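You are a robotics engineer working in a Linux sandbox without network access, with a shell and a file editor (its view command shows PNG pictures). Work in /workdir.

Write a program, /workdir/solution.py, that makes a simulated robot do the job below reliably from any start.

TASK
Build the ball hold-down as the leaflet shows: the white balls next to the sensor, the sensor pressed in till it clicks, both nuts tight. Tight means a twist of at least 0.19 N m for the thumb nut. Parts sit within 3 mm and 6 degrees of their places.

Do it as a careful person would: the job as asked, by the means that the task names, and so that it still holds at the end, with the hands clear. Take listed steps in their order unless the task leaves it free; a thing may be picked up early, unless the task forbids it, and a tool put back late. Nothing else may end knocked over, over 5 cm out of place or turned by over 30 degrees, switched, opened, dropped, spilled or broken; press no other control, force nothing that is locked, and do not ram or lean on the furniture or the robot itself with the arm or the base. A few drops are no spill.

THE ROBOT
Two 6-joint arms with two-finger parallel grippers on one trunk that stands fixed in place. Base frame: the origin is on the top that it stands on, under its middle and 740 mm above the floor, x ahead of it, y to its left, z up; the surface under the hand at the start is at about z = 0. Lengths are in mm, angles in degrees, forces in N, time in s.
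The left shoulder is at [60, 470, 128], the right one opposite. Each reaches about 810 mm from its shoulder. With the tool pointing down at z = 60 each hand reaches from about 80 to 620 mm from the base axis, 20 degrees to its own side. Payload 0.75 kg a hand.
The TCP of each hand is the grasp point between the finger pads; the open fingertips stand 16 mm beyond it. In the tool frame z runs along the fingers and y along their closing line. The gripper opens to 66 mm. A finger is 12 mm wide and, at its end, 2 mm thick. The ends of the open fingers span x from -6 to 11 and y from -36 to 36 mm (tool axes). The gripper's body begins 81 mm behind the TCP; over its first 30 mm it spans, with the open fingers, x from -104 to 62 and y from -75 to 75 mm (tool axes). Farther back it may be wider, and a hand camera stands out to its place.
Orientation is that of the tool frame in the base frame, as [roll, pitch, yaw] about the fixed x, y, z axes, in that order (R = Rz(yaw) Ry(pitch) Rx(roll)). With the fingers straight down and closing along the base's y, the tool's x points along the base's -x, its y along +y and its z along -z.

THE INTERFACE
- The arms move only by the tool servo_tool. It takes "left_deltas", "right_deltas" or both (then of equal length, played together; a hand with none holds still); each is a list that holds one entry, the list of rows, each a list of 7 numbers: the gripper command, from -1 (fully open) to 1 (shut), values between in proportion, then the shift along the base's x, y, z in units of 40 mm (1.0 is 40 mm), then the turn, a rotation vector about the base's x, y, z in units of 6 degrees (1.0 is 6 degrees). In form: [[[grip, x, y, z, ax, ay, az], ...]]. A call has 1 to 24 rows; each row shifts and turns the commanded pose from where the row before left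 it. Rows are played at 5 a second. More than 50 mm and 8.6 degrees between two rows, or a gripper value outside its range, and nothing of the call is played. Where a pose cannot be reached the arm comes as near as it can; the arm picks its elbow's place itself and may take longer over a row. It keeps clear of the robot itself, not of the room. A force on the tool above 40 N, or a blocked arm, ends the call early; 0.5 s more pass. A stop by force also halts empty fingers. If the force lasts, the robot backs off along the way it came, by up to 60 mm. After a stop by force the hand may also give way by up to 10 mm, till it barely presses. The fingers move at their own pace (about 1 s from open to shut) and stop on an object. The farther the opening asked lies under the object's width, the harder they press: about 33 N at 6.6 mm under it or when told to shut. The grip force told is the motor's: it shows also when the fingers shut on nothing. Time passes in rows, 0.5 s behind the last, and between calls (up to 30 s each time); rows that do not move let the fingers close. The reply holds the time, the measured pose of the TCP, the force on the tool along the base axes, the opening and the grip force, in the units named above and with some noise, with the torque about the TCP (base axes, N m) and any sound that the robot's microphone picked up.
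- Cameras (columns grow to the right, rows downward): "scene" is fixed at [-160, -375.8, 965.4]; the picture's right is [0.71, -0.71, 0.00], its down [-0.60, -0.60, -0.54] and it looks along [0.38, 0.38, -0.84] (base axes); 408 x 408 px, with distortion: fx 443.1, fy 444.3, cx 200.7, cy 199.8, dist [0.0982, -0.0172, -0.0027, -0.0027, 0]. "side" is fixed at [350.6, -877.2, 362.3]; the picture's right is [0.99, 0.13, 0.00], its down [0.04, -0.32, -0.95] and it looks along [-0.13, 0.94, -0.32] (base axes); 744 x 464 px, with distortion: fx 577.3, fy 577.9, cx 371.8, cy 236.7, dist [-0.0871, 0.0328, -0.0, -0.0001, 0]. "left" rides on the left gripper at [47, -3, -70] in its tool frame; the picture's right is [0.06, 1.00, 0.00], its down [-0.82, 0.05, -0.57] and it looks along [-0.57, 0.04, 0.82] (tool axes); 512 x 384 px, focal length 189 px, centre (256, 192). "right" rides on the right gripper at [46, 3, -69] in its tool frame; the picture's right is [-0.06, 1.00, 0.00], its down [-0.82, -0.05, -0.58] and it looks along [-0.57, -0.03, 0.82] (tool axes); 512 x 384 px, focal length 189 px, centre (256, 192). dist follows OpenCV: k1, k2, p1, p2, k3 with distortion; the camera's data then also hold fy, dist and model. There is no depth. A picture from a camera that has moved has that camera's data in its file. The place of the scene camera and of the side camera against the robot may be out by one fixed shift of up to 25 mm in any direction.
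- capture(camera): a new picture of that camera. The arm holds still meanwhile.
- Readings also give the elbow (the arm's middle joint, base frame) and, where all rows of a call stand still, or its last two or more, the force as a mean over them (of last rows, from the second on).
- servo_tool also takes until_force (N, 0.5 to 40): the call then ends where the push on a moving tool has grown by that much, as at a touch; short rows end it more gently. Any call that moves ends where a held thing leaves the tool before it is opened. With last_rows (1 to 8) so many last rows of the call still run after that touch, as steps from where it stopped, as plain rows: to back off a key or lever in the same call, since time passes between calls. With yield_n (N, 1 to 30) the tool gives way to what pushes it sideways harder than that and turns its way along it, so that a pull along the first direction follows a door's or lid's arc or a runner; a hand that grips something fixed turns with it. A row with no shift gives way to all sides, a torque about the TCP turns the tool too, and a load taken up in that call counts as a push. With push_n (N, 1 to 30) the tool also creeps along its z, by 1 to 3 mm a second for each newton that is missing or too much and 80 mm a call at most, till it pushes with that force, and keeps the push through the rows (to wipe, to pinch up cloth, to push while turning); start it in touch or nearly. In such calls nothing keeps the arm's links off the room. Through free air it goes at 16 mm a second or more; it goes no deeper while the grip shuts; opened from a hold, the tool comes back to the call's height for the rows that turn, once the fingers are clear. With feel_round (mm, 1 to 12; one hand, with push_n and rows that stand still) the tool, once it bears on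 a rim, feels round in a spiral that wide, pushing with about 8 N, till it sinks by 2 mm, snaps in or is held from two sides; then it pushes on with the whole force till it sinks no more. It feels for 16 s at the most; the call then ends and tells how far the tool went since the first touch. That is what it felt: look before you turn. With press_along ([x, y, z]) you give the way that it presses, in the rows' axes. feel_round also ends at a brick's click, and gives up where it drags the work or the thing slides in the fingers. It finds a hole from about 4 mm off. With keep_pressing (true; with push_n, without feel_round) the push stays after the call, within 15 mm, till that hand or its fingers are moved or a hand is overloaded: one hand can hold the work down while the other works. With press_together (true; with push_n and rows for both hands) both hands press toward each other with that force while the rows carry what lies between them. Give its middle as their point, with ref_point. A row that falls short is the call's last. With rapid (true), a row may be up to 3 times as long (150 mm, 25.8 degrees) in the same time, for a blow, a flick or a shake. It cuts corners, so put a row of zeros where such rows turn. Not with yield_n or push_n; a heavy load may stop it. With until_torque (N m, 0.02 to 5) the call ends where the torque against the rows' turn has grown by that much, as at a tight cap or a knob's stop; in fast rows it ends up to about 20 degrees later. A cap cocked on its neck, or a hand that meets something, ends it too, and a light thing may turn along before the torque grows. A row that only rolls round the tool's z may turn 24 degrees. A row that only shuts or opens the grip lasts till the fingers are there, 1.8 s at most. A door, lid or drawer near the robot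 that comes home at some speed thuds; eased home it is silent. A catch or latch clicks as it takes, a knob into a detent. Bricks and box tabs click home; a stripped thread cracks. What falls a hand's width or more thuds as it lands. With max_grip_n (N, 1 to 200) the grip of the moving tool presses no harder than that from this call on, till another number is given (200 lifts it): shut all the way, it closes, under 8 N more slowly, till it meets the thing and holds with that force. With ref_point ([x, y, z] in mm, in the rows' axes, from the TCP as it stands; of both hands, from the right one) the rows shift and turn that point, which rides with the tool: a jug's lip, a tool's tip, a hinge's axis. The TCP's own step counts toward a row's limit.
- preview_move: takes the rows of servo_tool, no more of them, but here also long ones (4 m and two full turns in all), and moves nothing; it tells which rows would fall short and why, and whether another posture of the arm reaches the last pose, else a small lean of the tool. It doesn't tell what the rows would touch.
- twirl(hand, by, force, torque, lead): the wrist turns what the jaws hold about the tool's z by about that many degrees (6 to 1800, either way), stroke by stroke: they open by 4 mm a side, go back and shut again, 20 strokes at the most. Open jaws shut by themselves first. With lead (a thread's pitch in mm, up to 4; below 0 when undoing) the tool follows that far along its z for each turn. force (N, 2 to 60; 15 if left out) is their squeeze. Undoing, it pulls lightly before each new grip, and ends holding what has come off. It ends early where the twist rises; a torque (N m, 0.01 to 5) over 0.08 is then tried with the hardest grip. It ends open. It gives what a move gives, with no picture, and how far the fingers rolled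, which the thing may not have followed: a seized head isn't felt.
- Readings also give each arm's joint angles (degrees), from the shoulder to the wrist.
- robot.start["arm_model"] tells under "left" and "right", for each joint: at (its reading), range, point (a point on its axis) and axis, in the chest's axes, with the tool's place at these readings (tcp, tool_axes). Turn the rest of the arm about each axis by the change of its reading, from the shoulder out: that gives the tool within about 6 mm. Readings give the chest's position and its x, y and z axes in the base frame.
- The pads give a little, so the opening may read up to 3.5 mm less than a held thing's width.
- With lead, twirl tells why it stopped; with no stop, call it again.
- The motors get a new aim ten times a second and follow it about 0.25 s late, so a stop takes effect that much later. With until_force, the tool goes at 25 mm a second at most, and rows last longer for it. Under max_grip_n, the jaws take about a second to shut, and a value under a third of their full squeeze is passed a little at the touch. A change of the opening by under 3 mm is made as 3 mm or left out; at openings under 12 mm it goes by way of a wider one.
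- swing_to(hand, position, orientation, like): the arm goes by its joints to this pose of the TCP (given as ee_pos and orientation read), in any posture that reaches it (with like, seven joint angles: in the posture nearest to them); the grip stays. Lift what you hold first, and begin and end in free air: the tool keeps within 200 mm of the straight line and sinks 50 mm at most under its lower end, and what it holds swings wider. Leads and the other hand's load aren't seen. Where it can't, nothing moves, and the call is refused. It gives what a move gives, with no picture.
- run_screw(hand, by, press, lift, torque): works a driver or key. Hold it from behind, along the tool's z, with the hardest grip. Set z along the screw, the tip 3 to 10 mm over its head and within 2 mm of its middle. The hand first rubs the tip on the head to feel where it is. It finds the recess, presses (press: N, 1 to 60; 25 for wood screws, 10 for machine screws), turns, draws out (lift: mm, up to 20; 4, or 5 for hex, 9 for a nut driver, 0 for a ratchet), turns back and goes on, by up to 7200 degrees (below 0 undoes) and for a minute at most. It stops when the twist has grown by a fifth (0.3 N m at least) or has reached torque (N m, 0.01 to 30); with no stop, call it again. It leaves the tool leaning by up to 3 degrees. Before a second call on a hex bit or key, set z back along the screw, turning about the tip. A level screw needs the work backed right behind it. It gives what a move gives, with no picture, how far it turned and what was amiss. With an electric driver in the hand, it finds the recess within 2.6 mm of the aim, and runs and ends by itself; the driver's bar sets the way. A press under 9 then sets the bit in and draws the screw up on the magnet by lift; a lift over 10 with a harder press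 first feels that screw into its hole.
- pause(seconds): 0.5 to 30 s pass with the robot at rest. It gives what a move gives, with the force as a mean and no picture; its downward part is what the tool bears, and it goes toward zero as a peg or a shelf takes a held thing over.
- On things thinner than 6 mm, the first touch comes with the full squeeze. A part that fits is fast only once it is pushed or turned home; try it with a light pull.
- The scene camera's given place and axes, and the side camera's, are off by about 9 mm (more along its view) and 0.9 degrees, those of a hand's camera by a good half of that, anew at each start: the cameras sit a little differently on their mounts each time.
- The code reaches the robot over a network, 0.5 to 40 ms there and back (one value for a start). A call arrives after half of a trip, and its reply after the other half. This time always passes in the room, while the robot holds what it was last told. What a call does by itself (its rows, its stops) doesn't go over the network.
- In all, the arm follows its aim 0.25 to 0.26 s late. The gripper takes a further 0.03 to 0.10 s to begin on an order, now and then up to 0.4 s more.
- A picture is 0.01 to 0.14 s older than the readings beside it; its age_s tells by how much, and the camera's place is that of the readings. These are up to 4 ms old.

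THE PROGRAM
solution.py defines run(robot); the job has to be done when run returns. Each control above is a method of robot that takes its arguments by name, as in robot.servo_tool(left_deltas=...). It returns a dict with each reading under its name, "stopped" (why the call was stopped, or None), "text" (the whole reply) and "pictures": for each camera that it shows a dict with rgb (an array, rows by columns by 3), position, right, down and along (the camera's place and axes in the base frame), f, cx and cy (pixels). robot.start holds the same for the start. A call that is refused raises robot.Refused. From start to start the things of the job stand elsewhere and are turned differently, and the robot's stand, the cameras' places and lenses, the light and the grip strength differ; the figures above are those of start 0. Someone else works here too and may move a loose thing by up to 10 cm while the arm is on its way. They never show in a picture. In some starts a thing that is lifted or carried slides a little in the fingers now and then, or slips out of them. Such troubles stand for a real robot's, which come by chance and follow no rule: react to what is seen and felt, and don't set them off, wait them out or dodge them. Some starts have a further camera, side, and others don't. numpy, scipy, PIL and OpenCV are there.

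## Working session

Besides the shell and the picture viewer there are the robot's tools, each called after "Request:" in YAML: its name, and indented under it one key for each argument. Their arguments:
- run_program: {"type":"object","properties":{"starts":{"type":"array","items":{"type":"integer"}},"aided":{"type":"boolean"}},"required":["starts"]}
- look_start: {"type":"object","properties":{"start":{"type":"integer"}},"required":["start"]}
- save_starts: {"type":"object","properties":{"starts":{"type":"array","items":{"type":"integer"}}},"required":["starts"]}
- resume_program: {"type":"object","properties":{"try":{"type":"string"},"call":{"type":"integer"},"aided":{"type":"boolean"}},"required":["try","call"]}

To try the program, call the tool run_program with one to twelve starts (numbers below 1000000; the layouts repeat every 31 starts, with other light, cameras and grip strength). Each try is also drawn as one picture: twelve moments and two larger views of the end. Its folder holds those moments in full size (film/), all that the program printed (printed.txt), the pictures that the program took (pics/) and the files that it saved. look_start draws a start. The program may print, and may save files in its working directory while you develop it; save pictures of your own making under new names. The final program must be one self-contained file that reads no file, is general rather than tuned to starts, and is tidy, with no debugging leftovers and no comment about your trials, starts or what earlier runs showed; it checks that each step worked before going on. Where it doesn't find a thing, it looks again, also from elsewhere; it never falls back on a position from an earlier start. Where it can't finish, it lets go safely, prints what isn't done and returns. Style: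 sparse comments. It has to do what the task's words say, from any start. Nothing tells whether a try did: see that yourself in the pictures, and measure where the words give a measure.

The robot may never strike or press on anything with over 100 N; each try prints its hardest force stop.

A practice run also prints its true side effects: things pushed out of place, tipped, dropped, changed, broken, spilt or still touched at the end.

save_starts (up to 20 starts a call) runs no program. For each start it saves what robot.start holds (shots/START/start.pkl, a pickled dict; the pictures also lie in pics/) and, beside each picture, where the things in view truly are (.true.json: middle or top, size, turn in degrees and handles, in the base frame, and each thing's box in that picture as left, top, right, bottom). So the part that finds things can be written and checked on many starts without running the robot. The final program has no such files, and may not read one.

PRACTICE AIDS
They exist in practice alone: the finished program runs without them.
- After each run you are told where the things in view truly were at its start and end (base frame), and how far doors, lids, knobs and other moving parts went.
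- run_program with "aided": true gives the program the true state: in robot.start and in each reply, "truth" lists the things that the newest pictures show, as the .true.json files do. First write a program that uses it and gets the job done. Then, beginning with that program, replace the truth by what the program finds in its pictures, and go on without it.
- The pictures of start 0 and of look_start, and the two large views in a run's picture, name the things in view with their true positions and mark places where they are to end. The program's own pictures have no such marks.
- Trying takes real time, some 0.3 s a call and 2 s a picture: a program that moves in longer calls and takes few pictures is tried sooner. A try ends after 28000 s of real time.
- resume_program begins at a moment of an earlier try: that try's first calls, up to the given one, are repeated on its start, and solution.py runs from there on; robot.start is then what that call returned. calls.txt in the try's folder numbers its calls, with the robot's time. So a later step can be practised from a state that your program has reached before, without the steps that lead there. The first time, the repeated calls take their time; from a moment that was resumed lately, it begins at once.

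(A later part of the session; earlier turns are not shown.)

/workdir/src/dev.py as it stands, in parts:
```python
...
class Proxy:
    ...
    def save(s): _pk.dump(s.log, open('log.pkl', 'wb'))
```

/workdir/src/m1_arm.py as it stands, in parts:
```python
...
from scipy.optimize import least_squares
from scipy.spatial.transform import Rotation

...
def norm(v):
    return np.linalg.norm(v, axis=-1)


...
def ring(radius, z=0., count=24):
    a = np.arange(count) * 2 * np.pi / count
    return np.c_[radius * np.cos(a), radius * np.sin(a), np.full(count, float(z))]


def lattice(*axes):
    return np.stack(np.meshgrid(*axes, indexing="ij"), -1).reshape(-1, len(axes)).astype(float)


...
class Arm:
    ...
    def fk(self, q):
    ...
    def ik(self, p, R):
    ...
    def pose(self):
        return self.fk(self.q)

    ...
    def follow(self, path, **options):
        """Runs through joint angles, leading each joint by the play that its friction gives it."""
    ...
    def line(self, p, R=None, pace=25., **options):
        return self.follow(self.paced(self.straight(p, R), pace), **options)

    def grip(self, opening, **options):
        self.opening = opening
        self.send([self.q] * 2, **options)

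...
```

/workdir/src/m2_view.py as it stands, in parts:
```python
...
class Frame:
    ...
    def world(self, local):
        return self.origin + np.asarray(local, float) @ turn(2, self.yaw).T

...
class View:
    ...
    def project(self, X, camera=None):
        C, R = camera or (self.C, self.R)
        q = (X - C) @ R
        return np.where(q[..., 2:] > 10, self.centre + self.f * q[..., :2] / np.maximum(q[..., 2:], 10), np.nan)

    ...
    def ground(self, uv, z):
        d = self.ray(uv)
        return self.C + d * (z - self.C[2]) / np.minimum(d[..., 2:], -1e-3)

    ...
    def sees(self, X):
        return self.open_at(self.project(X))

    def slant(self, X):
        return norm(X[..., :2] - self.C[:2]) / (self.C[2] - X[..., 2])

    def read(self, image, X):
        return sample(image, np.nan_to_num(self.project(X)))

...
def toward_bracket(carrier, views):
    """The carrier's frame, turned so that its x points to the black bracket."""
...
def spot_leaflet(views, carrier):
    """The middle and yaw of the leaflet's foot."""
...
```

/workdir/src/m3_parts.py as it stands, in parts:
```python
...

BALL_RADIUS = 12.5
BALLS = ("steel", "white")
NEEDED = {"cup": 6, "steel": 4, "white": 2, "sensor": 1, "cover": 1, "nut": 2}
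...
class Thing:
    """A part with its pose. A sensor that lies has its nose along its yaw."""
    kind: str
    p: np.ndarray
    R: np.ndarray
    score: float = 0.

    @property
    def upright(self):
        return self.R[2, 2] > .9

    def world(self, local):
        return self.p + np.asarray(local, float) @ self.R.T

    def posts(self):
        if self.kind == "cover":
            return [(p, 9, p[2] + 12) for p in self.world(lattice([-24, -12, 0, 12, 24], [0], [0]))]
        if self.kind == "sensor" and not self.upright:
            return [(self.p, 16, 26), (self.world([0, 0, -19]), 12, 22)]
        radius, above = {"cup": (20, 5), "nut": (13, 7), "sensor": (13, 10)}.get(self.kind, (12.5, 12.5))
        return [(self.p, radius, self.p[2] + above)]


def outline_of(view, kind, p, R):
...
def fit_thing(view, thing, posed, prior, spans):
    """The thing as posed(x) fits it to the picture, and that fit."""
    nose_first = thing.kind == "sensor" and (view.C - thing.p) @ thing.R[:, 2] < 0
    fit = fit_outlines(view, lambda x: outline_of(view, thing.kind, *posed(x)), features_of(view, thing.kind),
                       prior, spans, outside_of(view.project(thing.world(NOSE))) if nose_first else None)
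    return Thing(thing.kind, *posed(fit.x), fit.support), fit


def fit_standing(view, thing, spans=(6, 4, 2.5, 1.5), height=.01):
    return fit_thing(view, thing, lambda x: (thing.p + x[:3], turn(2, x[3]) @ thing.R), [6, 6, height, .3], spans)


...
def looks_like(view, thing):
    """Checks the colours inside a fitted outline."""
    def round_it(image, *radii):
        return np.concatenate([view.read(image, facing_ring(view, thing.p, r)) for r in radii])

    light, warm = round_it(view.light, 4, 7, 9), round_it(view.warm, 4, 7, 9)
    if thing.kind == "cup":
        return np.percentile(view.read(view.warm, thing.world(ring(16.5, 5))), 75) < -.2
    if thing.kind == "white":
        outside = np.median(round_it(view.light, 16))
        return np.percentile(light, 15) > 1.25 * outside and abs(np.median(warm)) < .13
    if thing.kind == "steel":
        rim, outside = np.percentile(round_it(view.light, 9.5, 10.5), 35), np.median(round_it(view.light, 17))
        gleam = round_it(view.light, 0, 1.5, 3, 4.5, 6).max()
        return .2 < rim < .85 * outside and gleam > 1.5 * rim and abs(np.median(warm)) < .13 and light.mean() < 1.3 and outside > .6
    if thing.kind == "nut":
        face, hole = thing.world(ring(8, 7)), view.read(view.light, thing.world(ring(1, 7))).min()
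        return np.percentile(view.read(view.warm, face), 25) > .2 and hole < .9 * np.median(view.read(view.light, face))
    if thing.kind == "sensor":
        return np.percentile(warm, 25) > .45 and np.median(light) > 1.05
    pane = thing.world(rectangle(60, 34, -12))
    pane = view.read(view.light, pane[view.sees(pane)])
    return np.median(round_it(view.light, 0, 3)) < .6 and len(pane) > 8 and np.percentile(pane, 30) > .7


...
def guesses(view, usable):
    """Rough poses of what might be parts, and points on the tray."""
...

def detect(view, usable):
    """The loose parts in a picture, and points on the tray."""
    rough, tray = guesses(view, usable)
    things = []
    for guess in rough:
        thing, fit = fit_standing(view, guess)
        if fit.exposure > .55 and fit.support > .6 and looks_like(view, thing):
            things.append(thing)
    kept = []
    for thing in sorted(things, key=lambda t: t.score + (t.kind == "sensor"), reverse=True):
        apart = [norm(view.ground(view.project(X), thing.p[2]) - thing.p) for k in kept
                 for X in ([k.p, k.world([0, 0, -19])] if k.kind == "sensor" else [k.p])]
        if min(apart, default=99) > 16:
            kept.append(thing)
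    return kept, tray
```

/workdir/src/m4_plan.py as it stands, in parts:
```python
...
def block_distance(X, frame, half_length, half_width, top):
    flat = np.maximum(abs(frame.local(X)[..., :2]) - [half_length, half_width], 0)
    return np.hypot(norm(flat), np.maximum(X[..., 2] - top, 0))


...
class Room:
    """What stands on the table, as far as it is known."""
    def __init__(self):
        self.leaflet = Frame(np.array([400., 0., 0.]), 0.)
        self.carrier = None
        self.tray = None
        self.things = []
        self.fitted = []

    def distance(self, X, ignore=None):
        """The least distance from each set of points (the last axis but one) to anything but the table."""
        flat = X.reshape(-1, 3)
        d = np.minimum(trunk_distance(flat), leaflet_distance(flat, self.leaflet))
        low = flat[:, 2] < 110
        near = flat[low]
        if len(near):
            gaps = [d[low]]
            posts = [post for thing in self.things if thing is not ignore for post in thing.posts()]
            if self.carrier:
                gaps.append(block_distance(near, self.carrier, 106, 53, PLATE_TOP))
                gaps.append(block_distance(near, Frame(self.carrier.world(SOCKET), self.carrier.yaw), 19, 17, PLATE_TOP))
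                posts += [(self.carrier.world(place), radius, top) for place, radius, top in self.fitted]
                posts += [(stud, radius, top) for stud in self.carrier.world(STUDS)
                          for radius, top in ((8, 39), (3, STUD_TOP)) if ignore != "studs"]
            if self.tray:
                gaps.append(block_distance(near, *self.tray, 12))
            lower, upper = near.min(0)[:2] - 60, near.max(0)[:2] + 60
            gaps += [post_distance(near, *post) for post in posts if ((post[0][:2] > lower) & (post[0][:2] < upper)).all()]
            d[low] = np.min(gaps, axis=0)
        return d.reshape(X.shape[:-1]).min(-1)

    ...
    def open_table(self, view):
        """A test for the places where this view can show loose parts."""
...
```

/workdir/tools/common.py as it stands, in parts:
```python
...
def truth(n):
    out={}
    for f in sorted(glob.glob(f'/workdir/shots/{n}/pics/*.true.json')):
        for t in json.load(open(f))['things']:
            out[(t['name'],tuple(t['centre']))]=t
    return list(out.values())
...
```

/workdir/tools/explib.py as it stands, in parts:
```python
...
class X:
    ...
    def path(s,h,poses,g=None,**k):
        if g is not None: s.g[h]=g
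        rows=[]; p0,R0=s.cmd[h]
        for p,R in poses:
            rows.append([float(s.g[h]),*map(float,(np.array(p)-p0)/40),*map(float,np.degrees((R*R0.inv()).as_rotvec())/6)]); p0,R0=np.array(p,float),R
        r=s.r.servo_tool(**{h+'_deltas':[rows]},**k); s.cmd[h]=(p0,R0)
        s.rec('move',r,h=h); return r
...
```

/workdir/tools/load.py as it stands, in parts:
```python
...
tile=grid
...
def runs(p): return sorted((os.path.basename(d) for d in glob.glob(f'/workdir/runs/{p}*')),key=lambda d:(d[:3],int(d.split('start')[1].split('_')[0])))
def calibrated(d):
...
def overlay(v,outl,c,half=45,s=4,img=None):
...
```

```bash
cd /workdir; cat src/m5_setup.py src/dev.py src/x1.py tools/load.py tools/det.py tools/fake.py tools/common.py
```

```text
# ---------------------------------------------------------------- getting to know the place

class Bench:
    """The two arms and what they have seen."""

    def __init__(self, robot):
        self.arms = [Arm(robot, "left"), Arm(robot, "right")]
        self.room = Room()
        self.views = [arm.view_of(robot.start["pictures"][arm.name]) for arm in self.arms]
        self.busy = None

    def home(self, arm):
        p = np.array([270., 450 * arm.side, 260.])
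        return arm.ik(p, attitude(-arm.side * np.pi / 2))

    def travel(self, arm, goal, load=None):
        if self.busy not in (None, arm):
            self.travel(self.busy, self.home(self.busy))
        self.busy = arm
        cloud = gripper_cloud(arm.opening)
        cloud = cloud if load is None else np.vstack([cloud, load])
        for _ in range(3):
            if not arm.follow(arm.paced(self.room.route(arm, goal, cloud))):
                return
        raise Trouble("the %s arm is blocked" % arm.name)

    def look_from(self, arm, q):
        self.travel(arm, q)
        return arm.capture()

    def survey(self, arm, x=270.):
        views = []
        for y in (450, 310, 170, 40):
            q = arm.ik(np.array([x, y * arm.side, 260.]), attitude(-arm.side * np.pi / 2))
            if arm.allowed(q):
                views.append(self.look_from(arm, q))
        return views

    def viewpoints(self, arm, target, distances, count):
        """Poses that look at the target and differ from each other as much as they can."""
        yaw, tilt, side, distance = lattice(np.arange(-90, 91, 30), [-15, 5, 25], [-18, 0, 18], distances).T
        R = attitude(arm.bearing(target) + yaw * DEG, tilt * DEG, side * DEG)
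        offset = arm.mount[0] + distance[:, None] * [-.12, 0, 1]
        q = arm.ik(target - np.einsum("nij,nj->ni", R, offset), R)
        q = q[arm.allowed(q)]
        q = q[self.room.clearance(arm, q, gripper_cloud(OPEN)) > 45]
        chosen = []
        while len(chosen) < min(count, len(q)):
            spread = norm((q[:, None] - np.array(chosen or [q.mean(0)])) * [1, 2, 1.5, 1.5, 1.5, .6])
            chosen.append(q[spread.min(1).argmax()])
        return sorted(chosen, key=lambda q: q[5] * arm.side)

    def calibrate_on(self, arm, carrier):
        views = [self.look_from(arm, q) for q in self.viewpoints(arm, carrier.origin, [200, 290], 7)]
        return views

    def set_up(self):
        left, right = self.arms
        self.travel(left, self.home(left))
        self.views += self.survey(right) + self.survey(left)
        score, carrier = max(map(spot_plate, self.views), key=lambda found: found[0])
        self.room.carrier = carrier
        self.room.leaflet = Frame(at([max(400, carrier.world(lattice([-106, 106], [-53, 53], [0]))[:, 0].max() + 20), 0], 0), 0.)
        for arm in self.arms:
            self.views += self.calibrate_on(arm, carrier)
        sightings = []
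        for view in self.views:
            score, frame = spot_plate(view)
            sighting = frame and plate_sighting(view, frame.facing(carrier.yaw))
            if sighting:
                sightings.append(sighting)
        carrier, misfit = calibrate(self.arms, sightings, carrier)
        for view in self.views:
            view.place()
        self.room.carrier = toward_bracket(carrier, self.views)
        print(len(sightings), np.round(misfit, 1), self.room.carrier)


# ================================================================ dev harness
import pickle as _pk, time as _time, traceback as _tb
np.set_printoptions(suppress=True, linewidth=200, precision=1)
def _pack(r):
    r = dict(r); r.pop('text', None) if len(r.get('text', '')) < 0 else None
    r['pictures'] = {k: {**p, 'rgb': cv2.imencode('.png', p['rgb'])[1]} for k, p in (r.get('pictures') or {}).items()}
    return r
class Proxy:
    def __init__(s, robot):
        s._r = robot; s.start = robot.start; s.Refused = robot.Refused; s.log = [('start', {}, _pack(robot.start))]; s.n = 0; s.truth = robot.start.get('truth')
    def __getattr__(s, name):
        if name.startswith('_'): raise AttributeError(name)
        def call(**k):
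            r = getattr(s._r, name)(**k); s.n += 1; s.log.append((name, k, _pack(r)))
            if r.get('truth'): s.truth = r['truth']
            return r
        return call
    def mark(s, tag, **k): s.log.append(('mark', dict(tag=tag, n=s.n, **k), {}))
    def save(s): _pk.dump(s.log, open('log.pkl', 'wb'))
def run(robot):
    robot = Proxy(robot)
    _f = Arm.follow
    def follow(self, path, **o):
        r = _f(self, path, **o); robot.mark('follow', arm=self.name, path=np.array(path), q=self.q.copy(), slack=self.slack.copy()); return r
    Arm.follow = follow
    try:
        b = Bench(robot); b.set_up()
    except Exception: _tb.print_exc()
    finally: robot.save()
from common import *
tile=grid
import time
exec(''.join(open(f).read() for f in sorted(glob.glob('/workdir/src/m[0-9]_*.py'))))
np.set_printoptions(suppress=True,linewidth=220,precision=2)
def unpack(r):
    r=dict(r); r['pictures']={k:{**p,'rgb':cv2.imdecode(p['rgb'],1)} for k,p in r.get('pictures',{}).items()}; return r
class R_: pass
def load(d):
    L=pickle.load(open(f'/workdir/runs/{d}/log.pkl','rb')); r=R_(); r.start=unpack(L[0][2]); r.log=L
    r.arms={h:Arm(r,h) for h in('left','right')}; r.views=[a.view_of(r.start['pictures'][h]) for h,a in r.arms.items()]; r.truth={}; n=0
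    for v in r.views: v.moved=np.zeros(6); v.age=0; v.n=0
    for name,k,rep in L:
        if name not in('start','mark'): n+=1
        for t in rep.get('truth') or []: r.truth[(t['name'],tuple(t['centre']))]=t
        if name=='capture':
            if k['camera'] in r.arms:
                a=r.arms[k['camera']]; p=unpack(rep)['pictures'][a.name]; v=a.view_of(p); v.moved=v.reading-(a.q-a.offset); v.age=p['age_s']; v.n=n; v.truth=rep.get('truth'); r.views.append(v)
        elif 'clock' in rep:
            for a in r.arms.values(): a.note(rep)
    r.truth=list(r.truth.values())
    c=[t for t in r.truth if t['name']=='ball carrier']
    if c: c=c[0]; yaw=c['yaw']*DEG; r.carrier=Frame(at(np.array(c['centre'])-19.5*turn(2,yaw)[:,0],26),yaw)
    return r
def runs(p): return sorted((os.path.basename(d) for d in glob.glob(f'/workdir/runs/{p}*')),key=lambda d:(d[:3],int(d.split('start')[1].split('_')[0])))
def calibrated(d):
    f=f'/workdir/v/cal_{d}.pkl'
    if os.path.exists(f): x,fr=pickle.load(open(f,'rb')); r=load(d); [a.recalibrate(y) for a,y in zip(r.arms.values(),x)]; r.found=Frame(*fr)
    else:
        r=load(d); S=[]
        for v in r.views[:24]:
            sc,fr=spot_plate(v); si=fr and plate_sighting(v,fr.facing(r.carrier.yaw))
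            if si: S.append(si)
        r.found,mis=calibrate(list(r.arms.values()),S,r.carrier); print(d,mis.round(1),r.found.origin-r.carrier.origin)
        pickle.dump(([np.r_[a.offset,a.mount[0]-a.drawn_mount[0],log_rot(a.drawn_mount[1].T@a.mount[1])] for a in r.arms.values()],(r.found.origin,r.found.yaw)),open(f,'wb'))
    for v in r.views: v.place()
    return r
def old005():
    L=pickle.load(open('/workdir/runs/005_start0/log.pkl','rb')); r=R_(); r.start=start(0); r.arms={h:Arm(r,h) for h in('left','right')}; V={}; S=[]
    r.carrier=Frame(np.array([332,59.5,26.]),-90*DEG)
    for e in L:
        if e['kind']=='cap' and e['h'] in r.arms:
            a=r.arms[e['h']]; a.note(e['r']); v=V[e['n']]=a.view_of(e['pictures'][e['h']]); sc,fr=spot_plate(v); si=fr and plate_sighting(v,fr.facing(r.carrier.yaw))
            if si: S.append(si)
    r.found,mis=calibrate(list(r.arms.values()),S,r.carrier)
    for v in V.values(): v.place()
    r.V=V; return r
def overlay(v,outl,c,half=45,s=4,img=None):
    u=v.project(c); x0,y0=int(u[0])-half,int(u[1])-half
    im=v.rgb if img is None else np.dstack([np.clip(img,0,255).astype(np.uint8)]*3)
    im=cv2.warpAffine(im,np.array([[s,0,-x0*s],[0,s,-y0*s]],float),(2*half*s,2*half*s),flags=cv2.INTER_CUBIC); im=np.clip(im*1.25,0,255).astype(np.uint8)
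    for o in outl:
        a,b,t,n=hull_walk(o)
        for p in ((o[a]*(1-t)+o[b]*t)-[x0,y0])*s: cv2.circle(im,(int(round(p[0])),int(round(p[1]))),1,(255,0,0),-1)
    return im
from load import *
import collections,sys
NM={'ball cup':'cup','steel ball':'steel','nylon ball':'white','thumb nut':'nut','ball cover':'cover'}
st=collections.defaultdict(lambda:[0,0,0]); miss=[];fp=[]; err=collections.defaultdict(list); T=0;N=0; never=[]
def crop(v,c,txt):
    im,_=v.chart(v.rgb,grid((c[0]-36,c[0]+36),(c[1]-36,c[1]+36),c[2],1)); im=np.clip(im*1.2,0,255).astype(np.uint8); cv2.putText(im,txt,(0,9),0,.33,(255,0,0)); return im
for d in runs('008'):
    r=calibrated(d); room=Room(); room.carrier=toward_bracket(r.found,r.views); room.leaflet=spot_leaflet(r.views,r.found); sh=r.found.origin-r.carrier.origin
    tr=[(NM[t['name']],np.array(t['centre'])+sh) for t in r.truth if t['name'] in NM]; hit=np.zeros(len(tr)); sens=[]
    for k,v in enumerate(r.views):
        if k<2: continue
        t=time.time(); us=room.open_table(v); th,tray=detect(v,us); T+=time.time()-t; N+=1; used=set()
        for i,(kind,c) in enumerate(tr):
            m=[(norm((v.ground(v.project(x.p),c[2]+(6 if kind=='cup' else 0))-c)[:2]),j) for j,x in enumerate(th) if x.kind==kind]; e,j=min(m,default=(99,0))
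            if e<13: used.add(j); st[kind][0]+=1; err[kind].append(e); hit[i]+=k<10
            elif v.sees(c+ring(18 if kind!='cover' else 32)).all() and v.slant(c)<1.1 and us(c): st[kind][1]+=1; miss.append(crop(v,c,f'{kind[:2]}{d[9:]}/{k}'))
        for j,x in enumerate(th):
            if j not in used:
                if x.kind=='sensor' and x.p[1]<-250: st['sensor'][0]+=1; sens.append((x.p.round().astype(int).tolist(),round(np.arctan2(-x.R[1,2],-x.R[0,2])/DEG),round(float(x.score),2)))
                else: st[x.kind][2]+=1; fp.append(crop(v,x.p,f'{x.kind[:2]}{d[9:]}/{k}'))
    print(d,[tr[i] for i in np.flatnonzero(hit==0)],sens)
print(dict(st),T/N,{k:np.percentile(v,[50,95]) for k,v in err.items()})
save('a.png',tile(miss[:60]+[np.zeros((72,72,3),np.uint8)]*(-len(miss[:60])%20+0)+fp[:60],20))
# kinematic stand-in to test planning code without the simulator
from common import *
import sys
exec(open('/workdir/solution.py').read())
class Fake:
    class Refused(Exception): pass
    def __init__(s,n):
        s.start=start(n); s.st={k:v for k,v in s.start.items() if k!='pictures'}; s.rows=0; s.calls=0
    def servo_tool(s,**k):
        for h in('left','right'):
            if h+'_deltas' in k:
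                rows=np.array(k[h+'_deltas'][0]); p=np.array(s.st[h+'_ee_pos'],float); R=Rotation.from_euler('xyz',s.st[h+'_orientation'],degrees=True)
                assert norm(rows[:,1:4]).max()*40<=50 and norm(rows[:,4:]).max()*6<=8.6,(norm(rows[:,1:4]).max()*40,norm(rows[:,4:]).max()*6)
                for r in rows: p=p+r[1:4]*40; R=Rotation.from_rotvec(r[4:]*6*DEG)*R
                s.st[h+'_ee_pos']=p; s.st[h+'_orientation']=R.as_euler('xyz',degrees=True); s.rows+=len(rows); s.calls+=1
        return dict(s.st,stopped=None)
if __name__=='__main__':
  for n in range(31):
    r=Fake(n); b=Bench(r); t=_time.time()
    c=[t for t in truth(n) if t['name']=='ball carrier'][0]; yaw=c['yaw']*DEG; carrier=Frame(at(np.array(c['centre'])-19.5*turn(2,yaw)[:,0],26),yaw)
    b.look_from=lambda arm,q: b.travel(arm,q)
    try:
        b.travel(b.arms[0],b.home(b.arms[0])); k=[len(b.survey(a)) for a in b.arms[::-1]]
        b.room.carrier=carrier; b.room.leaflet = Frame(at([max(400, carrier.world(lattice([-106, 106], [-53, 53], [0]))[:, 0].max() + 20), 0], 0), 0.)
        k+=[len(b.calibrate_on(a,carrier)) for a in b.arms]
        print(n,k,r.rows*.2+r.calls*.5,round(_time.time()-t,1),end=' | ')
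    except Exception as e: print(n,repr(e))
import pickle, json, numpy as np, cv2, glob, os
def start(n): return pickle.load(open(f'/workdir/shots/{n}/start.pkl','rb'))
def truth(n):
    out={}
    for f in sorted(glob.glob(f'/workdir/shots/{n}/pics/*.true.json')):
        for t in json.load(open(f))['things']:
            out[(t['name'],tuple(t['centre']))]=t
    return list(out.values())
def save(name,rgb,s=1,interp=cv2.INTER_CUBIC):
    if s!=1: rgb=cv2.resize(rgb,None,fx=s,fy=s,interpolation=interp)
    cv2.imwrite('/workdir/v/'+name,cv2.cvtColor(np.ascontiguousarray(rgb),cv2.COLOR_RGB2BGR))
def grid(ims,n):
    h=max(i.shape[0] for i in ims); w=max(i.shape[1] for i in ims)
    rows=(len(ims)+n-1)//n
    G=np.zeros((rows*h,n*w,3),np.uint8)
    for k,i in enumerate(ims):
        if i.ndim==2: i=np.dstack([i]*3)
        G[k//n*h:k//n*h+i.shape[0],k%n*w:k%n*w+i.shape[1]]=i
    return G
```

View /workdir/start0/pics/000_scene.png

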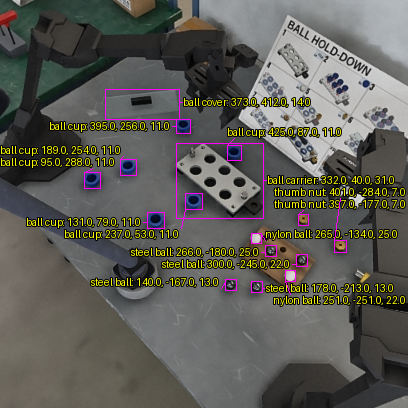

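View /workdir/start0/pics/000_side.png

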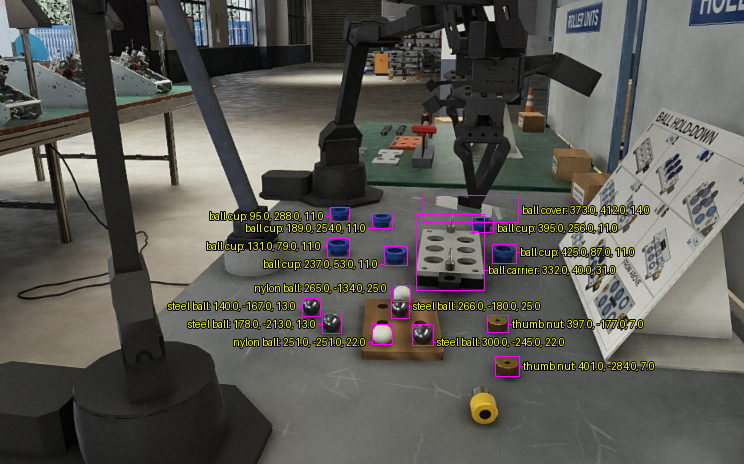

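```bash
cd /workdir; ls; ls runs | head -50; ls runs/008_start0* 2>/dev/null; ls v | head -80; python -c "
import sys; sys.path.insert(0,'tools')
from common import *
for t in truth(0): print(t)
"
```

```text
__pycache__
build.sh
pics
runs
shots
solution.py
src
start0
tools
v
003_start0
004_start0
005_start0
006_start1
006_start13
006_start17
006_start4
007_start21
007_start6
008_start0
008_start12
008_start14
008_start2
008_start20
008_start21
008_start24
008_start25
008_start26
008_start27
008_start5
008_start6
calls.txt
film
film.png
log.pkl
pics
printed.txt
solution.py
a.png
a0.png
a1.png
a2.png
a3.png
cal006.pkl
cal_008_start0.pkl
cal_008_start12.pkl
cal_008_start14.pkl
cal_008_start2.pkl
cal_008_start20.pkl
cal_008_start21.pkl
cal_008_start24.pkl
cal_008_start25.pkl
cal_008_start26.pkl
cal_008_start27.pkl
cal_008_start5.pkl
cal_008_start6.pkl
obs006.pkl
poses005.pkl
s008.pkl
scenes0.png
scenes1.png
scenes2.png
sides.png
{'name': 'ball carrier', 'centre': [332.0, 40.0, 31.0], 'size': [251.0, 106.0, 61.0], 'yaw': -90.0, 'tilt': 0, 'foot_top_z': [0.0, 61.0], 'box': [416, 214, 484, 290]}
{'name': 'ball cup', 'centre': [237.0, 53.0, 11.0], 'size': [40.0, 40.0, 22.0], 'yaw': -2.0, 'tilt': 0, 'foot_top_z': [0.0, 22.0], 'box': [384, 246, 407, 265]}
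{'name': 'ball cup', 'centre': [425.0, 87.0, 11.0], 'size': [40.0, 40.0, 22.0], 'yaw': -97.0, 'tilt': 0, 'foot_top_z': [0.0, 22.0], 'box': [492, 244, 516, 263]}
{'name': 'ball cup', 'centre': [131.0, 79.0, 11.0], 'size': [40.0, 40.0, 22.0], 'yaw': -92.0, 'tilt': 0, 'foot_top_z': [0.0, 22.0], 'box': [327, 238, 349, 257]}
{'name': 'ball cup', 'centre': [95.0, 288.0, 11.0], 'size': [40.0, 40.0, 22.0], 'yaw': -65.0, 'tilt': 0, 'foot_top_z': [0.0, 22.0], 'box': [330, 207, 349, 221]}
{'name': 'ball cup', 'centre': [395.0, 256.0, 11.0], 'size': [40.0, 40.0, 22.0], 'yaw': 5.0, 'tilt': 0, 'foot_top_z': [0.0, 22.0], 'box': [472, 217, 493, 232]}
{'name': 'ball cup', 'centre': [189.0, 254.0, 11.0], 'size': [40.0, 40.0, 22.0], 'yaw': -124.0, 'tilt': 0, 'foot_top_z': [0.0, 22.0], 'box': [372, 213, 392, 228]}
{'name': 'steel ball', 'centre': [266.0, -180.0, 25.0], 'size': [25.0, 25.0, 25.0], 'yaw': -56.0, 'tilt': 0, 'foot_top_z': [12.0, 37.0], 'box': [391, 299, 409, 318]}
{'name': 'steel ball', 'centre': [140.0, -167.0, 13.0], 'size': [25.0, 25.0, 25.0], 'yaw': -153.0, 'tilt': 0, 'foot_top_z': [0.0, 25.0], 'box': [302, 298, 320, 316]}
{'name': 'steel ball', 'centre': [300.0, -245.0, 22.0], 'size': [25.0, 25.0, 25.0], 'yaw': -84.0, 'tilt': 0, 'foot_top_z': [9.0, 34.0], 'box': [412, 324, 433, 345]}
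{'name': 'steel ball', 'centre': [178.0, -213.0, 13.0], 'size': [25.0, 25.0, 25.0], 'yaw': 92.0, 'tilt': 0, 'foot_top_z': [0.0, 25.0], 'box': [322, 313, 341, 333]}
{'name': 'nylon ball', 'centre': [265.0, -134.0, 25.0], 'size': [25.0, 25.0, 25.0], 'yaw': -29.0, 'tilt': 0, 'foot_top_z': [12.0, 37.0], 'box': [393, 285, 410, 301]}
{'name': 'nylon ball', 'centre': [251.0, -251.0, 22.0], 'size': [25.0, 25.0, 25.0], 'yaw': -84.0, 'tilt': 0, 'foot_top_z': [9.0, 34.0], 'box': [372, 324, 392, 344]}
{'name': 'ball cover', 'centre': [373.0, 412.0, 14.0], 'size': [212.0, 84.0, 27.0], 'yaw': -35.0, 'tilt': 0, 'foot_top_z': [0.0, 27.0], 'box': [423, 195, 518, 222]}
{'name': 'thumb nut', 'centre': [397.0, -177.0, 7.0], 'size': [26.0, 26.0, 14.0], 'yaw': -144.0, 'tilt': 0, 'foot_top_z': [0.0, 14.0], 'box': [487, 315, 508, 332]}
{'name': 'thumb nut', 'centre': [401.0, -284.0, 7.0], 'size': [26.0, 26.0, 14.0], 'yaw': 128.0, 'tilt': 0, 'foot_top_z': [0.0, 14.0], 'box': [495, 356, 519, 376]}
```

```bash
cd /workdir/tools; cat > /tmp/a.py <<'E'
from load import *
ims=[]
for d,k in (('008_start12',2),('008_start21',2),('008_start24',2),('008_start6',None)):
    r=calibrated(d); room=Room(); room.carrier=toward_bracket(r.found,r.views); room.leaflet=spot_leaflet(r.views,r.found)
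    if k is None:
        c=np.array([t['centre'] for t in r.truth if t['name']=='ball cover'][0])
        for k,v in enumerate(r.views):
            if v.sees(c) and v.slant(c)<1.25 and k>1:
                g=[x for x in guesses(v,room.open_table(v))[0] if x.kind=='cover']
                fs=[fit_standing(v,x) for x in g]
                print(d,k,c,v.slant(c),[(t.p,f.support,f.exposure,looks_like(v,t)) for t,f in fs])
                ims.append(overlay(v,[o for t,f in fs for o in outline_of(v,'cover',t.p,t.R)],c,30,4))
        continue
    v=r.views[k]
    for x in guesses(v,room.open_table(v))[0]:
        if x.kind=='sensor':
            t,f=fit_standing(v,x); print(d,t.p,t.upright,f.support,f.exposure,looks_like(v,t),v.slant(t.p))
            ims.append(overlay(v,outline_of(v,'sensor',t.p,t.R)+[v.project(t.world(NOSE))],t.p,20,6))
save('a.png',tile(ims,5))
E
PYTHONPATH=. python /tmp/a.py
```

```text
Traceback (most recent call last):
  File "/tmp/a.py", line 1, in <module>
    from load import *
  File "/workdir/tools/load.py", line 1, in <module>
    from common import *
  File "/workdir/tools/common.py", line 1, in <module>
    import pickle, json, numpy as np, cv2, glob, os
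ModuleNotFoundError: No module named 'cv2'
```

```bash
cd /workdir/tools; echo $PYTHONPATH; cp /tmp/a.py a.py; python a.py
```

```text
008_start12 [ 388.37 -399.4    13.  ] False 1.0 0.76 False 0.4678924118424334
008_start12 [ 381.98 -405.06   28.  ] True 0.5769230769230769 1.0 False 0.4629976598826111
008_start12 [ 447.65 -166.42   13.  ] False 0.5833333333333334 0.5 False 1.154655619475482
008_start12 [ 442.55 -168.47   28.  ] True 0.46153846153846156 0.5416666666666666 False 1.1973820937076267
008_start12 [ 349.3  -251.05   13.  ] False 0.6875 0.6666666666666666 False 0.7907669339480528
008_start12 [ 348.67 -247.58   28.  ] True 0.4583333333333333 1.0 False 0.8395783784719552
008_start12 [ 200.69 -222.63   13.  ] False 0.4583333333333333 1.0 False 0.8676270712542989
008_start12 [ 204.72 -236.23   28.  ] True 0.4583333333333333 1.0 False 0.863825331707064
008_start12 [ 286.18 -274.87   13.  ] False 0.3333333333333333 1.0 False 0.6795521018005063
008_start12 [ 281.47 -276.66   28.  ] True 0.20833333333333334 1.0 False 0.7060070245857545
008_start21 [ 387.75 -407.07   13.  ] False 1.0 0.68 False 0.468193783072182
008_start21 [ 381.08 -412.71   28.  ] True 0.56 1.0 False 0.46259412040106984
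008_start21 [ 345.93 -287.74   13.  ] False 0.6875 0.6666666666666666 False 0.7024294705543752
008_start21 [ 348.74 -286.06   28.  ] True 0.4583333333333333 1.0 False 0.7457485626903821
008_start24 [ 290.66 -354.69   13.  ] False 1.0 0.6666666666666666 False 0.4650620233014005
008_start24 [ 289.02 -363.11   28.  ] True 0.75 1.0 False 0.4596884350591298
008_start24 [ 309.08 -245.71   13.  ] False 0.6666666666666666 0.625 False 0.8185359940014759
008_start24 [ 311.4  -243.72   28.  ] True 0.4583333333333333 1.0 False 0.8677670947131262
008_start24 [ 358.53 -128.28   13.  ] False 0.6666666666666666 0.5 False 1.2195891664350311
008_start24 [ 361.58 -126.45   28.  ] True 0.4166666666666667 1.0 False 1.2895726628793491
008_start24 [ 143.78 -161.29   13.  ] False 0.6666666666666666 0.625 False 1.1411662336231083
008_start24 [ 151.29 -180.68   28.  ] True 0.4166666666666667 1.0 False 1.1288367359978906
008_start24 [ 214.86 -282.62   13.  ] False 0.3333333333333333 1.0 False 0.7044480726725071
008_start24 [ 215.32 -288.84   28.  ] True 0.4166666666666667 1.0 False 0.7192100356510188
008_start24 [ 140.11 -272.78   13.  ] False 0.35714285714285715 0.5833333333333334 False 0.8195334252591309
008_start24 [ 148.57 -283.3    28.  ] True 0.375 1.0 False 0.8162069760088221
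008_start6 6 [506. 381.  14.] 0.847355684952734 [(array([504.47, 380.79,  15.  ]), np.float64(0.7948717948717948), np.float64(1.0), np.False_)]
008_start6 7 [506. 381.  14.] 0.7660931003130214 [(array([504.38, 380.91,  15.  ]), np.float64(0.5423728813559322), np.float64(0.8805970149253731), np.True_)]
```

View /workdir/v/a.png

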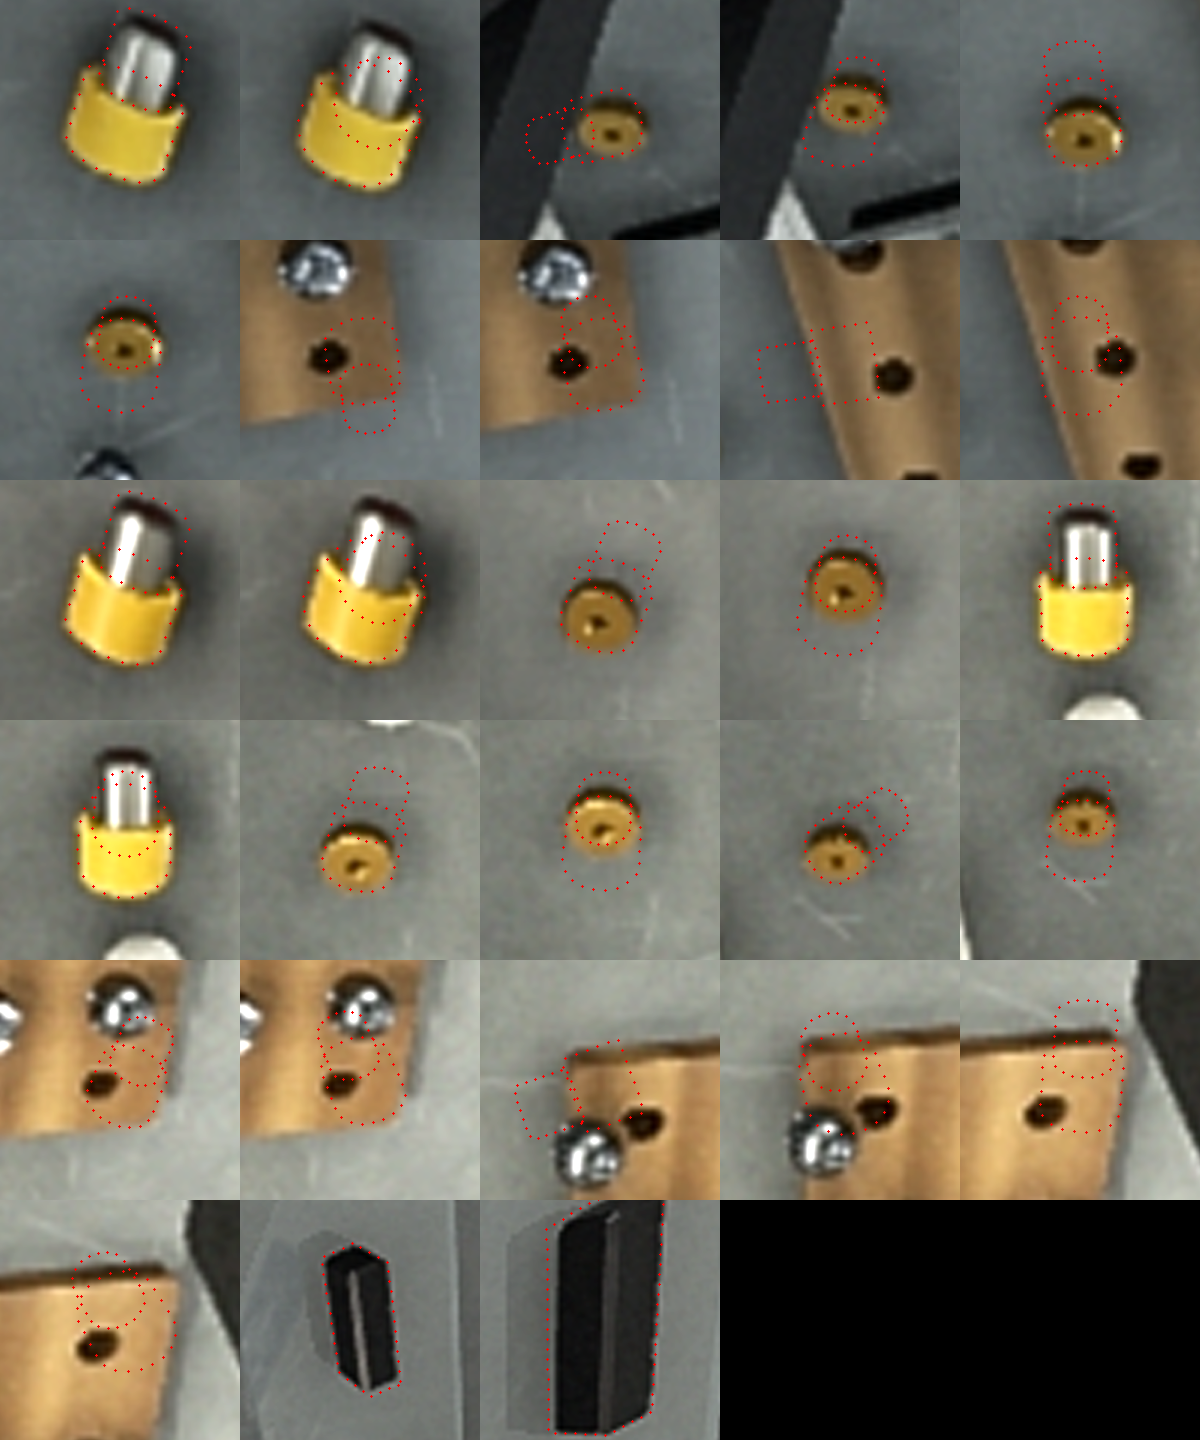

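```bash
cd /workdir; python - <<'E'
s=open('src/m3_parts.py').read()
s=s.replace("""        return np.percentile(warm, 25) > .45 and np.median(light) > 1.05
""","""        yellow = (warm > .45) & (light > 1.05)
        return yellow.mean() > .45 and np.median(light[yellow]) > 1.15
""")
s=s.replace("""    return np.median(round_it(view.light, 0, 3)) < .6 and len(pane)""","""    bar = view.read(view.light, thing.world(lattice([-20, -10, 0, 10, 20], [-4, 0, 4], [-6, 0, 6])))
    return np.percentile(bar, 60) < .6 and len(pane)""")
open('src/m3_parts.py','w').write(s)
E
cd tools; time python det.py
```

```text
008_start0 [] [([375, -373, 13], 98, 0.96), ([374, -373, 13], 97, 1.0)]
008_start2 [] [([381, -370, 13], 26, 1.0), ([382, -367, 13], 28, 0.97)]
008_start5 [] [([438, -334, 13], 95, 1.0), ([438, -336, 13], 92, 1.0)]
008_start6 [] [([369, -348, 13], -48, 1.0), ([372, -348, 13], -50, 0.77)]
008_start12 [] [([388, -399, 13], -123, 1.0), ([388, -400, 13], -125, 1.0)]
008_start14 [] [([360, -384, 13], 33, 0.92), ([362, -381, 13], 33, 0.97)]
008_start20 [] [([369, -300, 13], -6, 0.88), ([368, -300, 13], -4, 0.93), ([368, -300, 13], 12, 1.0), ([368, -299, 13], -1, 0.96), ([368, -299, 13], -2, 0.92)]
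008_start21 [] [([388, -407, 13], -126, 1.0), ([389, -407, 13], -121, 0.97)]
008_start24 [] [([291, -355, 13], -97, 1.0), ([291, -355, 13], -97, 1.0)]
008_start25 [] [([351, -252, 13], 176, 0.94), ([351, -252, 13], 179, 0.88), ([351, -251, 13], 177, 0.7)]
008_start26 [] [([464, -319, 13], 29, 0.97), ([462, -321, 13], 32, 1.0)]
008_start27 [] [([310, -354, 13], 146, 1.0), ([311, -352, 13], 143, 1.0)]
{'steel': [242, 7, 2], 'white': [144, 3, 0], 'nut': [165, 1, 0], 'sensor': [28, 0, 1], 'cup': [390, 6, 0], 'cover': [20, 0, 0]} 0.4624290583711682 {'steel': array([2.05, 5.46]), 'white': array([1.88, 4.81]), 'nut': array([2.45, 5.12]), 'cup': array([2.07, 3.95]), 'cover': array([2.54, 5.13])}
real	2m10.577s
user	2m6.146s
sys	0m5.044s
```

```bash
cd /workdir; python - <<'E'
s=open('src/m1_arm.py').read()
s=s.replace('''    def grip(self, opening, **options):
''','''    def point(self, local):
        p, R = self.pose()
        return p + R @ local

    def reach(self, p, R, tolerance=.8, pace=25.):
        """Goes straight to a pose and corrects what the joints fall short by."""
        stopped = self.line(p, R, pace)
        for _ in range(3):
            if stopped or norm(self.pose()[0] - p) < tolerance:
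                break
            stopped = self.follow([self.ik(p, R)])
        return not stopped and norm(self.pose()[0] - p) < tolerance + 2.5

    def swung(self, q, local, target):
        """The joint angles with which the wrist alone brings a point of the tool over the target."""
        p, R = self.fk(q + np.vstack([np.zeros(6), np.eye(6)[3:5] * 1e-3]))
        spots = (p + R @ local)[:, :2]
        return q + np.r_[0, 0, 0, np.linalg.solve((spots[1:] - spots[0]).T * 1e3, target[:2] - spots[0]), 0]

    def aim(self, local, target, tolerance=.25):
        for _ in range(4):
            if norm((self.point(local) - target)[:2]) < tolerance:
                break
            self.follow([self.swung(self.q, local, target)])

    def grip(self, opening, **options):
''')
open('src/m1_arm.py','w').write(s)

s=open('src/m3_parts.py').read()
s=s.replace('''    score: float = 0.

    @property
    def upright''','''    score: float = 0.
    trust: int = 1
    seen_from: float = np.inf

    @property
    def upright''')
s=s.replace('''    return Thing(thing.kind, *posed(fit.x), fit.support), fit
''','''    p, R = posed(fit.x)
    return Thing(thing.kind, p, R, fit.support, seen_from=norm(p - view.C)), fit
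''')
s=s.replace('''        if fit.exposure > .55 and fit.support > .6 and looks_like(view, thing):
            things.append(thing)
''','''        if thing.kind in BALLS and raised(view, thing, tray):
            thing, fit = fit_standing(view, Thing(thing.kind, view.ground(view.project(thing.p), ON_TRAY), thing.R))
        if fit.exposure > .55 and fit.support > .6 and looks_like(view, thing):
            things.append(thing)
''')
s=s.replace('''def detect(view, usable):
''','''def raised(view, ball, tray):
    """Whether a ball lies on the tray: told by its size from close by, else by what is round it."""
    p = view.ground(view.project(ball.p), ON_TRAY)
    round_it = (norm((tray - p)[:, :2]) < 28).sum()
    if round_it == 0 or ball.seen_from > 220:
        return round_it > 22
    middle = Thing(ball.kind, (p + ball.p) / 2, ball.R)
    return fit_standing(view, middle, height=6)[0].p[2] > middle.p[2]


def detect(view, usable):
''')
s=s.replace('''BALL_RADIUS = 12.5
''','''BALL_RADIUS, TRAY_TOP, ON_TRAY = 12.5, 12., 23.
''')
open('src/m3_parts.py','w').write(s)

s=open('src/m4_plan.py').read()
s=s.replace("        self.tray = None\n","        self.tray = np.zeros((0, 3))\n")
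s=s.replace('''            if self.tray:
                gaps.append(block_distance(near, *self.tray, 12))
''','''            if len(self.tray):
                aside = cKDTree(self.tray[:, :2]).query(near[:, :2], distance_upper_bound=60)[0]
                gaps.append(np.hypot(np.maximum(aside - 4, 0), np.maximum(near[:, 2] - TRAY_TOP, 0)))
''')
s+='''
    def update(self, view):
        """Brings the loose parts in line with a picture."""
        usable = self.open_table(view)
        found, tray = detect(view, usable)

        def plain(X):
            return view.sees(X) & (view.slant(X) < 1.1) & usable(X)

        def apart(a, b):
            return norm(view.ground(view.project(b.p), a.p[2]) - a.p) if a.kind == b.kind else np.inf

        self.tray = np.vstack([self.tray[~plain(self.tray)], tray[plain(tray)]])
        for known in list(self.things):
            match = min(found, key=lambda thing: apart(known, thing), default=None)
            if match and apart(known, match) < 18:
                found.remove(match)
                known.trust = min(known.trust + 1, 3)
                if match.seen_from < 1.3 * known.seen_from or apart(known, match) > 8:
                    known.p, known.R, known.seen_from = match.p, match.R, match.seen_from
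            elif plain(known.p + ring(20)).all():
                known.trust -= 1
                if known.trust <= 0:
                    self.things.remove(known)
        self.things += found
'''
open('src/m4_plan.py','w').write(s)
s=open('src/m1_arm.py').read()
s=s.replace("from scipy.spatial.transform","from scipy.spatial import cKDTree\nfrom scipy.spatial.transform")
open('src/m1_arm.py','w').write(s)
E
cat > tools/wm.py <<'E'
from load import *
import sys
NM={'ball cup':'cup','steel ball':'steel','nylon ball':'white','thumb nut':'nut','ball cover':'cover'}
for d in runs('008'):
    r=calibrated(d); room=Room(); room.carrier=toward_bracket(r.found,r.views); room.leaflet=spot_leaflet(r.views,r.found); sh=r.found.origin-r.carrier.origin
    tr=[(NM[t['name']],np.array(t['centre'])+sh) for t in r.truth if t['name'] in NM]
    for v in r.views[:1:-1]: room.update(v)
    out=[];left=list(room.things)
    for kind,c in tr:
        m=min((t for t in left if t.kind==kind),key=lambda t:norm(t.p-c),default=None)
        if m is None or norm((m.p-c)[:2])>20: out.append(('MISS',kind,c)); continue
        left.remove(m)
        if norm((m.p-c)[:2])>6 or (kind in BALLS and abs(m.p[2]-c[2])>4): out.append((kind,(m.p-c).round(),c[2]))
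    print(d,out,[(t.kind,t.p.round(),t.trust) for t in left],len(room.tray))
E
cd tools; time python wm.py
```

```text
008_start0 [('steel', array([ 4.,  8., -9.]), np.float64(22.0)), ('white', array([  2.,  15., -12.]), np.float64(25.0)), ('white', array([ 3.,  7., -9.]), np.float64(22.0))] [('sensor', array([ 375., -373.,   13.]), 2)] 273
008_start2 [('nut', array([-3., -5., -0.]), np.float64(7.0)), ('nut', array([-2., -6.,  0.]), np.float64(7.0))] [('sensor', array([ 381., -370.,   13.]), 2)] 369
008_start5 [('cup', array([-5., -3.,  6.]), np.float64(11.0))] [('sensor', array([ 438., -334.,   13.]), 2)] 330
008_start6 [('steel', array([-6.,  2.,  0.]), np.float64(13.0))] [('sensor', array([ 369., -348.,   13.]), 2)] 331
008_start12 [('cup', array([-1., -6.,  6.]), np.float64(11.0)), ('steel', array([  4.,   8., -12.]), np.float64(25.0)), ('white', array([ 1.,  6., -9.]), np.float64(22.0))] [('sensor', array([ 388., -399.,   13.]), 2)] 306
008_start14 [('steel', array([-3., -6.,  1.]), np.float64(22.0)), ('white', array([-5., -5., -0.]), np.float64(13.0)), ('nut', array([-5., -4.,  0.]), np.float64(7.0))] [('sensor', array([ 360., -384.,   13.]), 2)] 279
008_start20 [('cover', array([-2., -8.,  1.]), np.float64(14.0))] [('sensor', array([ 369., -300.,   13.]), 3)] 362
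008_start21 [('white', array([ -4.,  11., -12.]), np.float64(25.0))] [('sensor', array([ 388., -407.,   13.]), 2)] 246
008_start24 [('steel', array([-5.,  4., -2.]), np.float64(25.0)), ('white', array([ -5.,  17., -12.]), np.float64(25.0))] [('steel', array([-13., -49.,  13.]), 1), ('sensor', array([ 291., -355.,   13.]), 2)] 330
008_start25 [] [('sensor', array([ 351., -252.,   13.]), 3)] 438
008_start26 [('steel', array([ 7.,  2., -0.]), np.float64(13.0))] [('sensor', array([ 464., -319.,   13.]), 2)] 417
008_start27 [('nut', array([ 2., -9., -0.]), np.float64(7.0))] [('sensor', array([ 310., -354.,   13.]), 2)] 429
real	2m19.690s
user	2m14.784s
sys	0m4.952s
```

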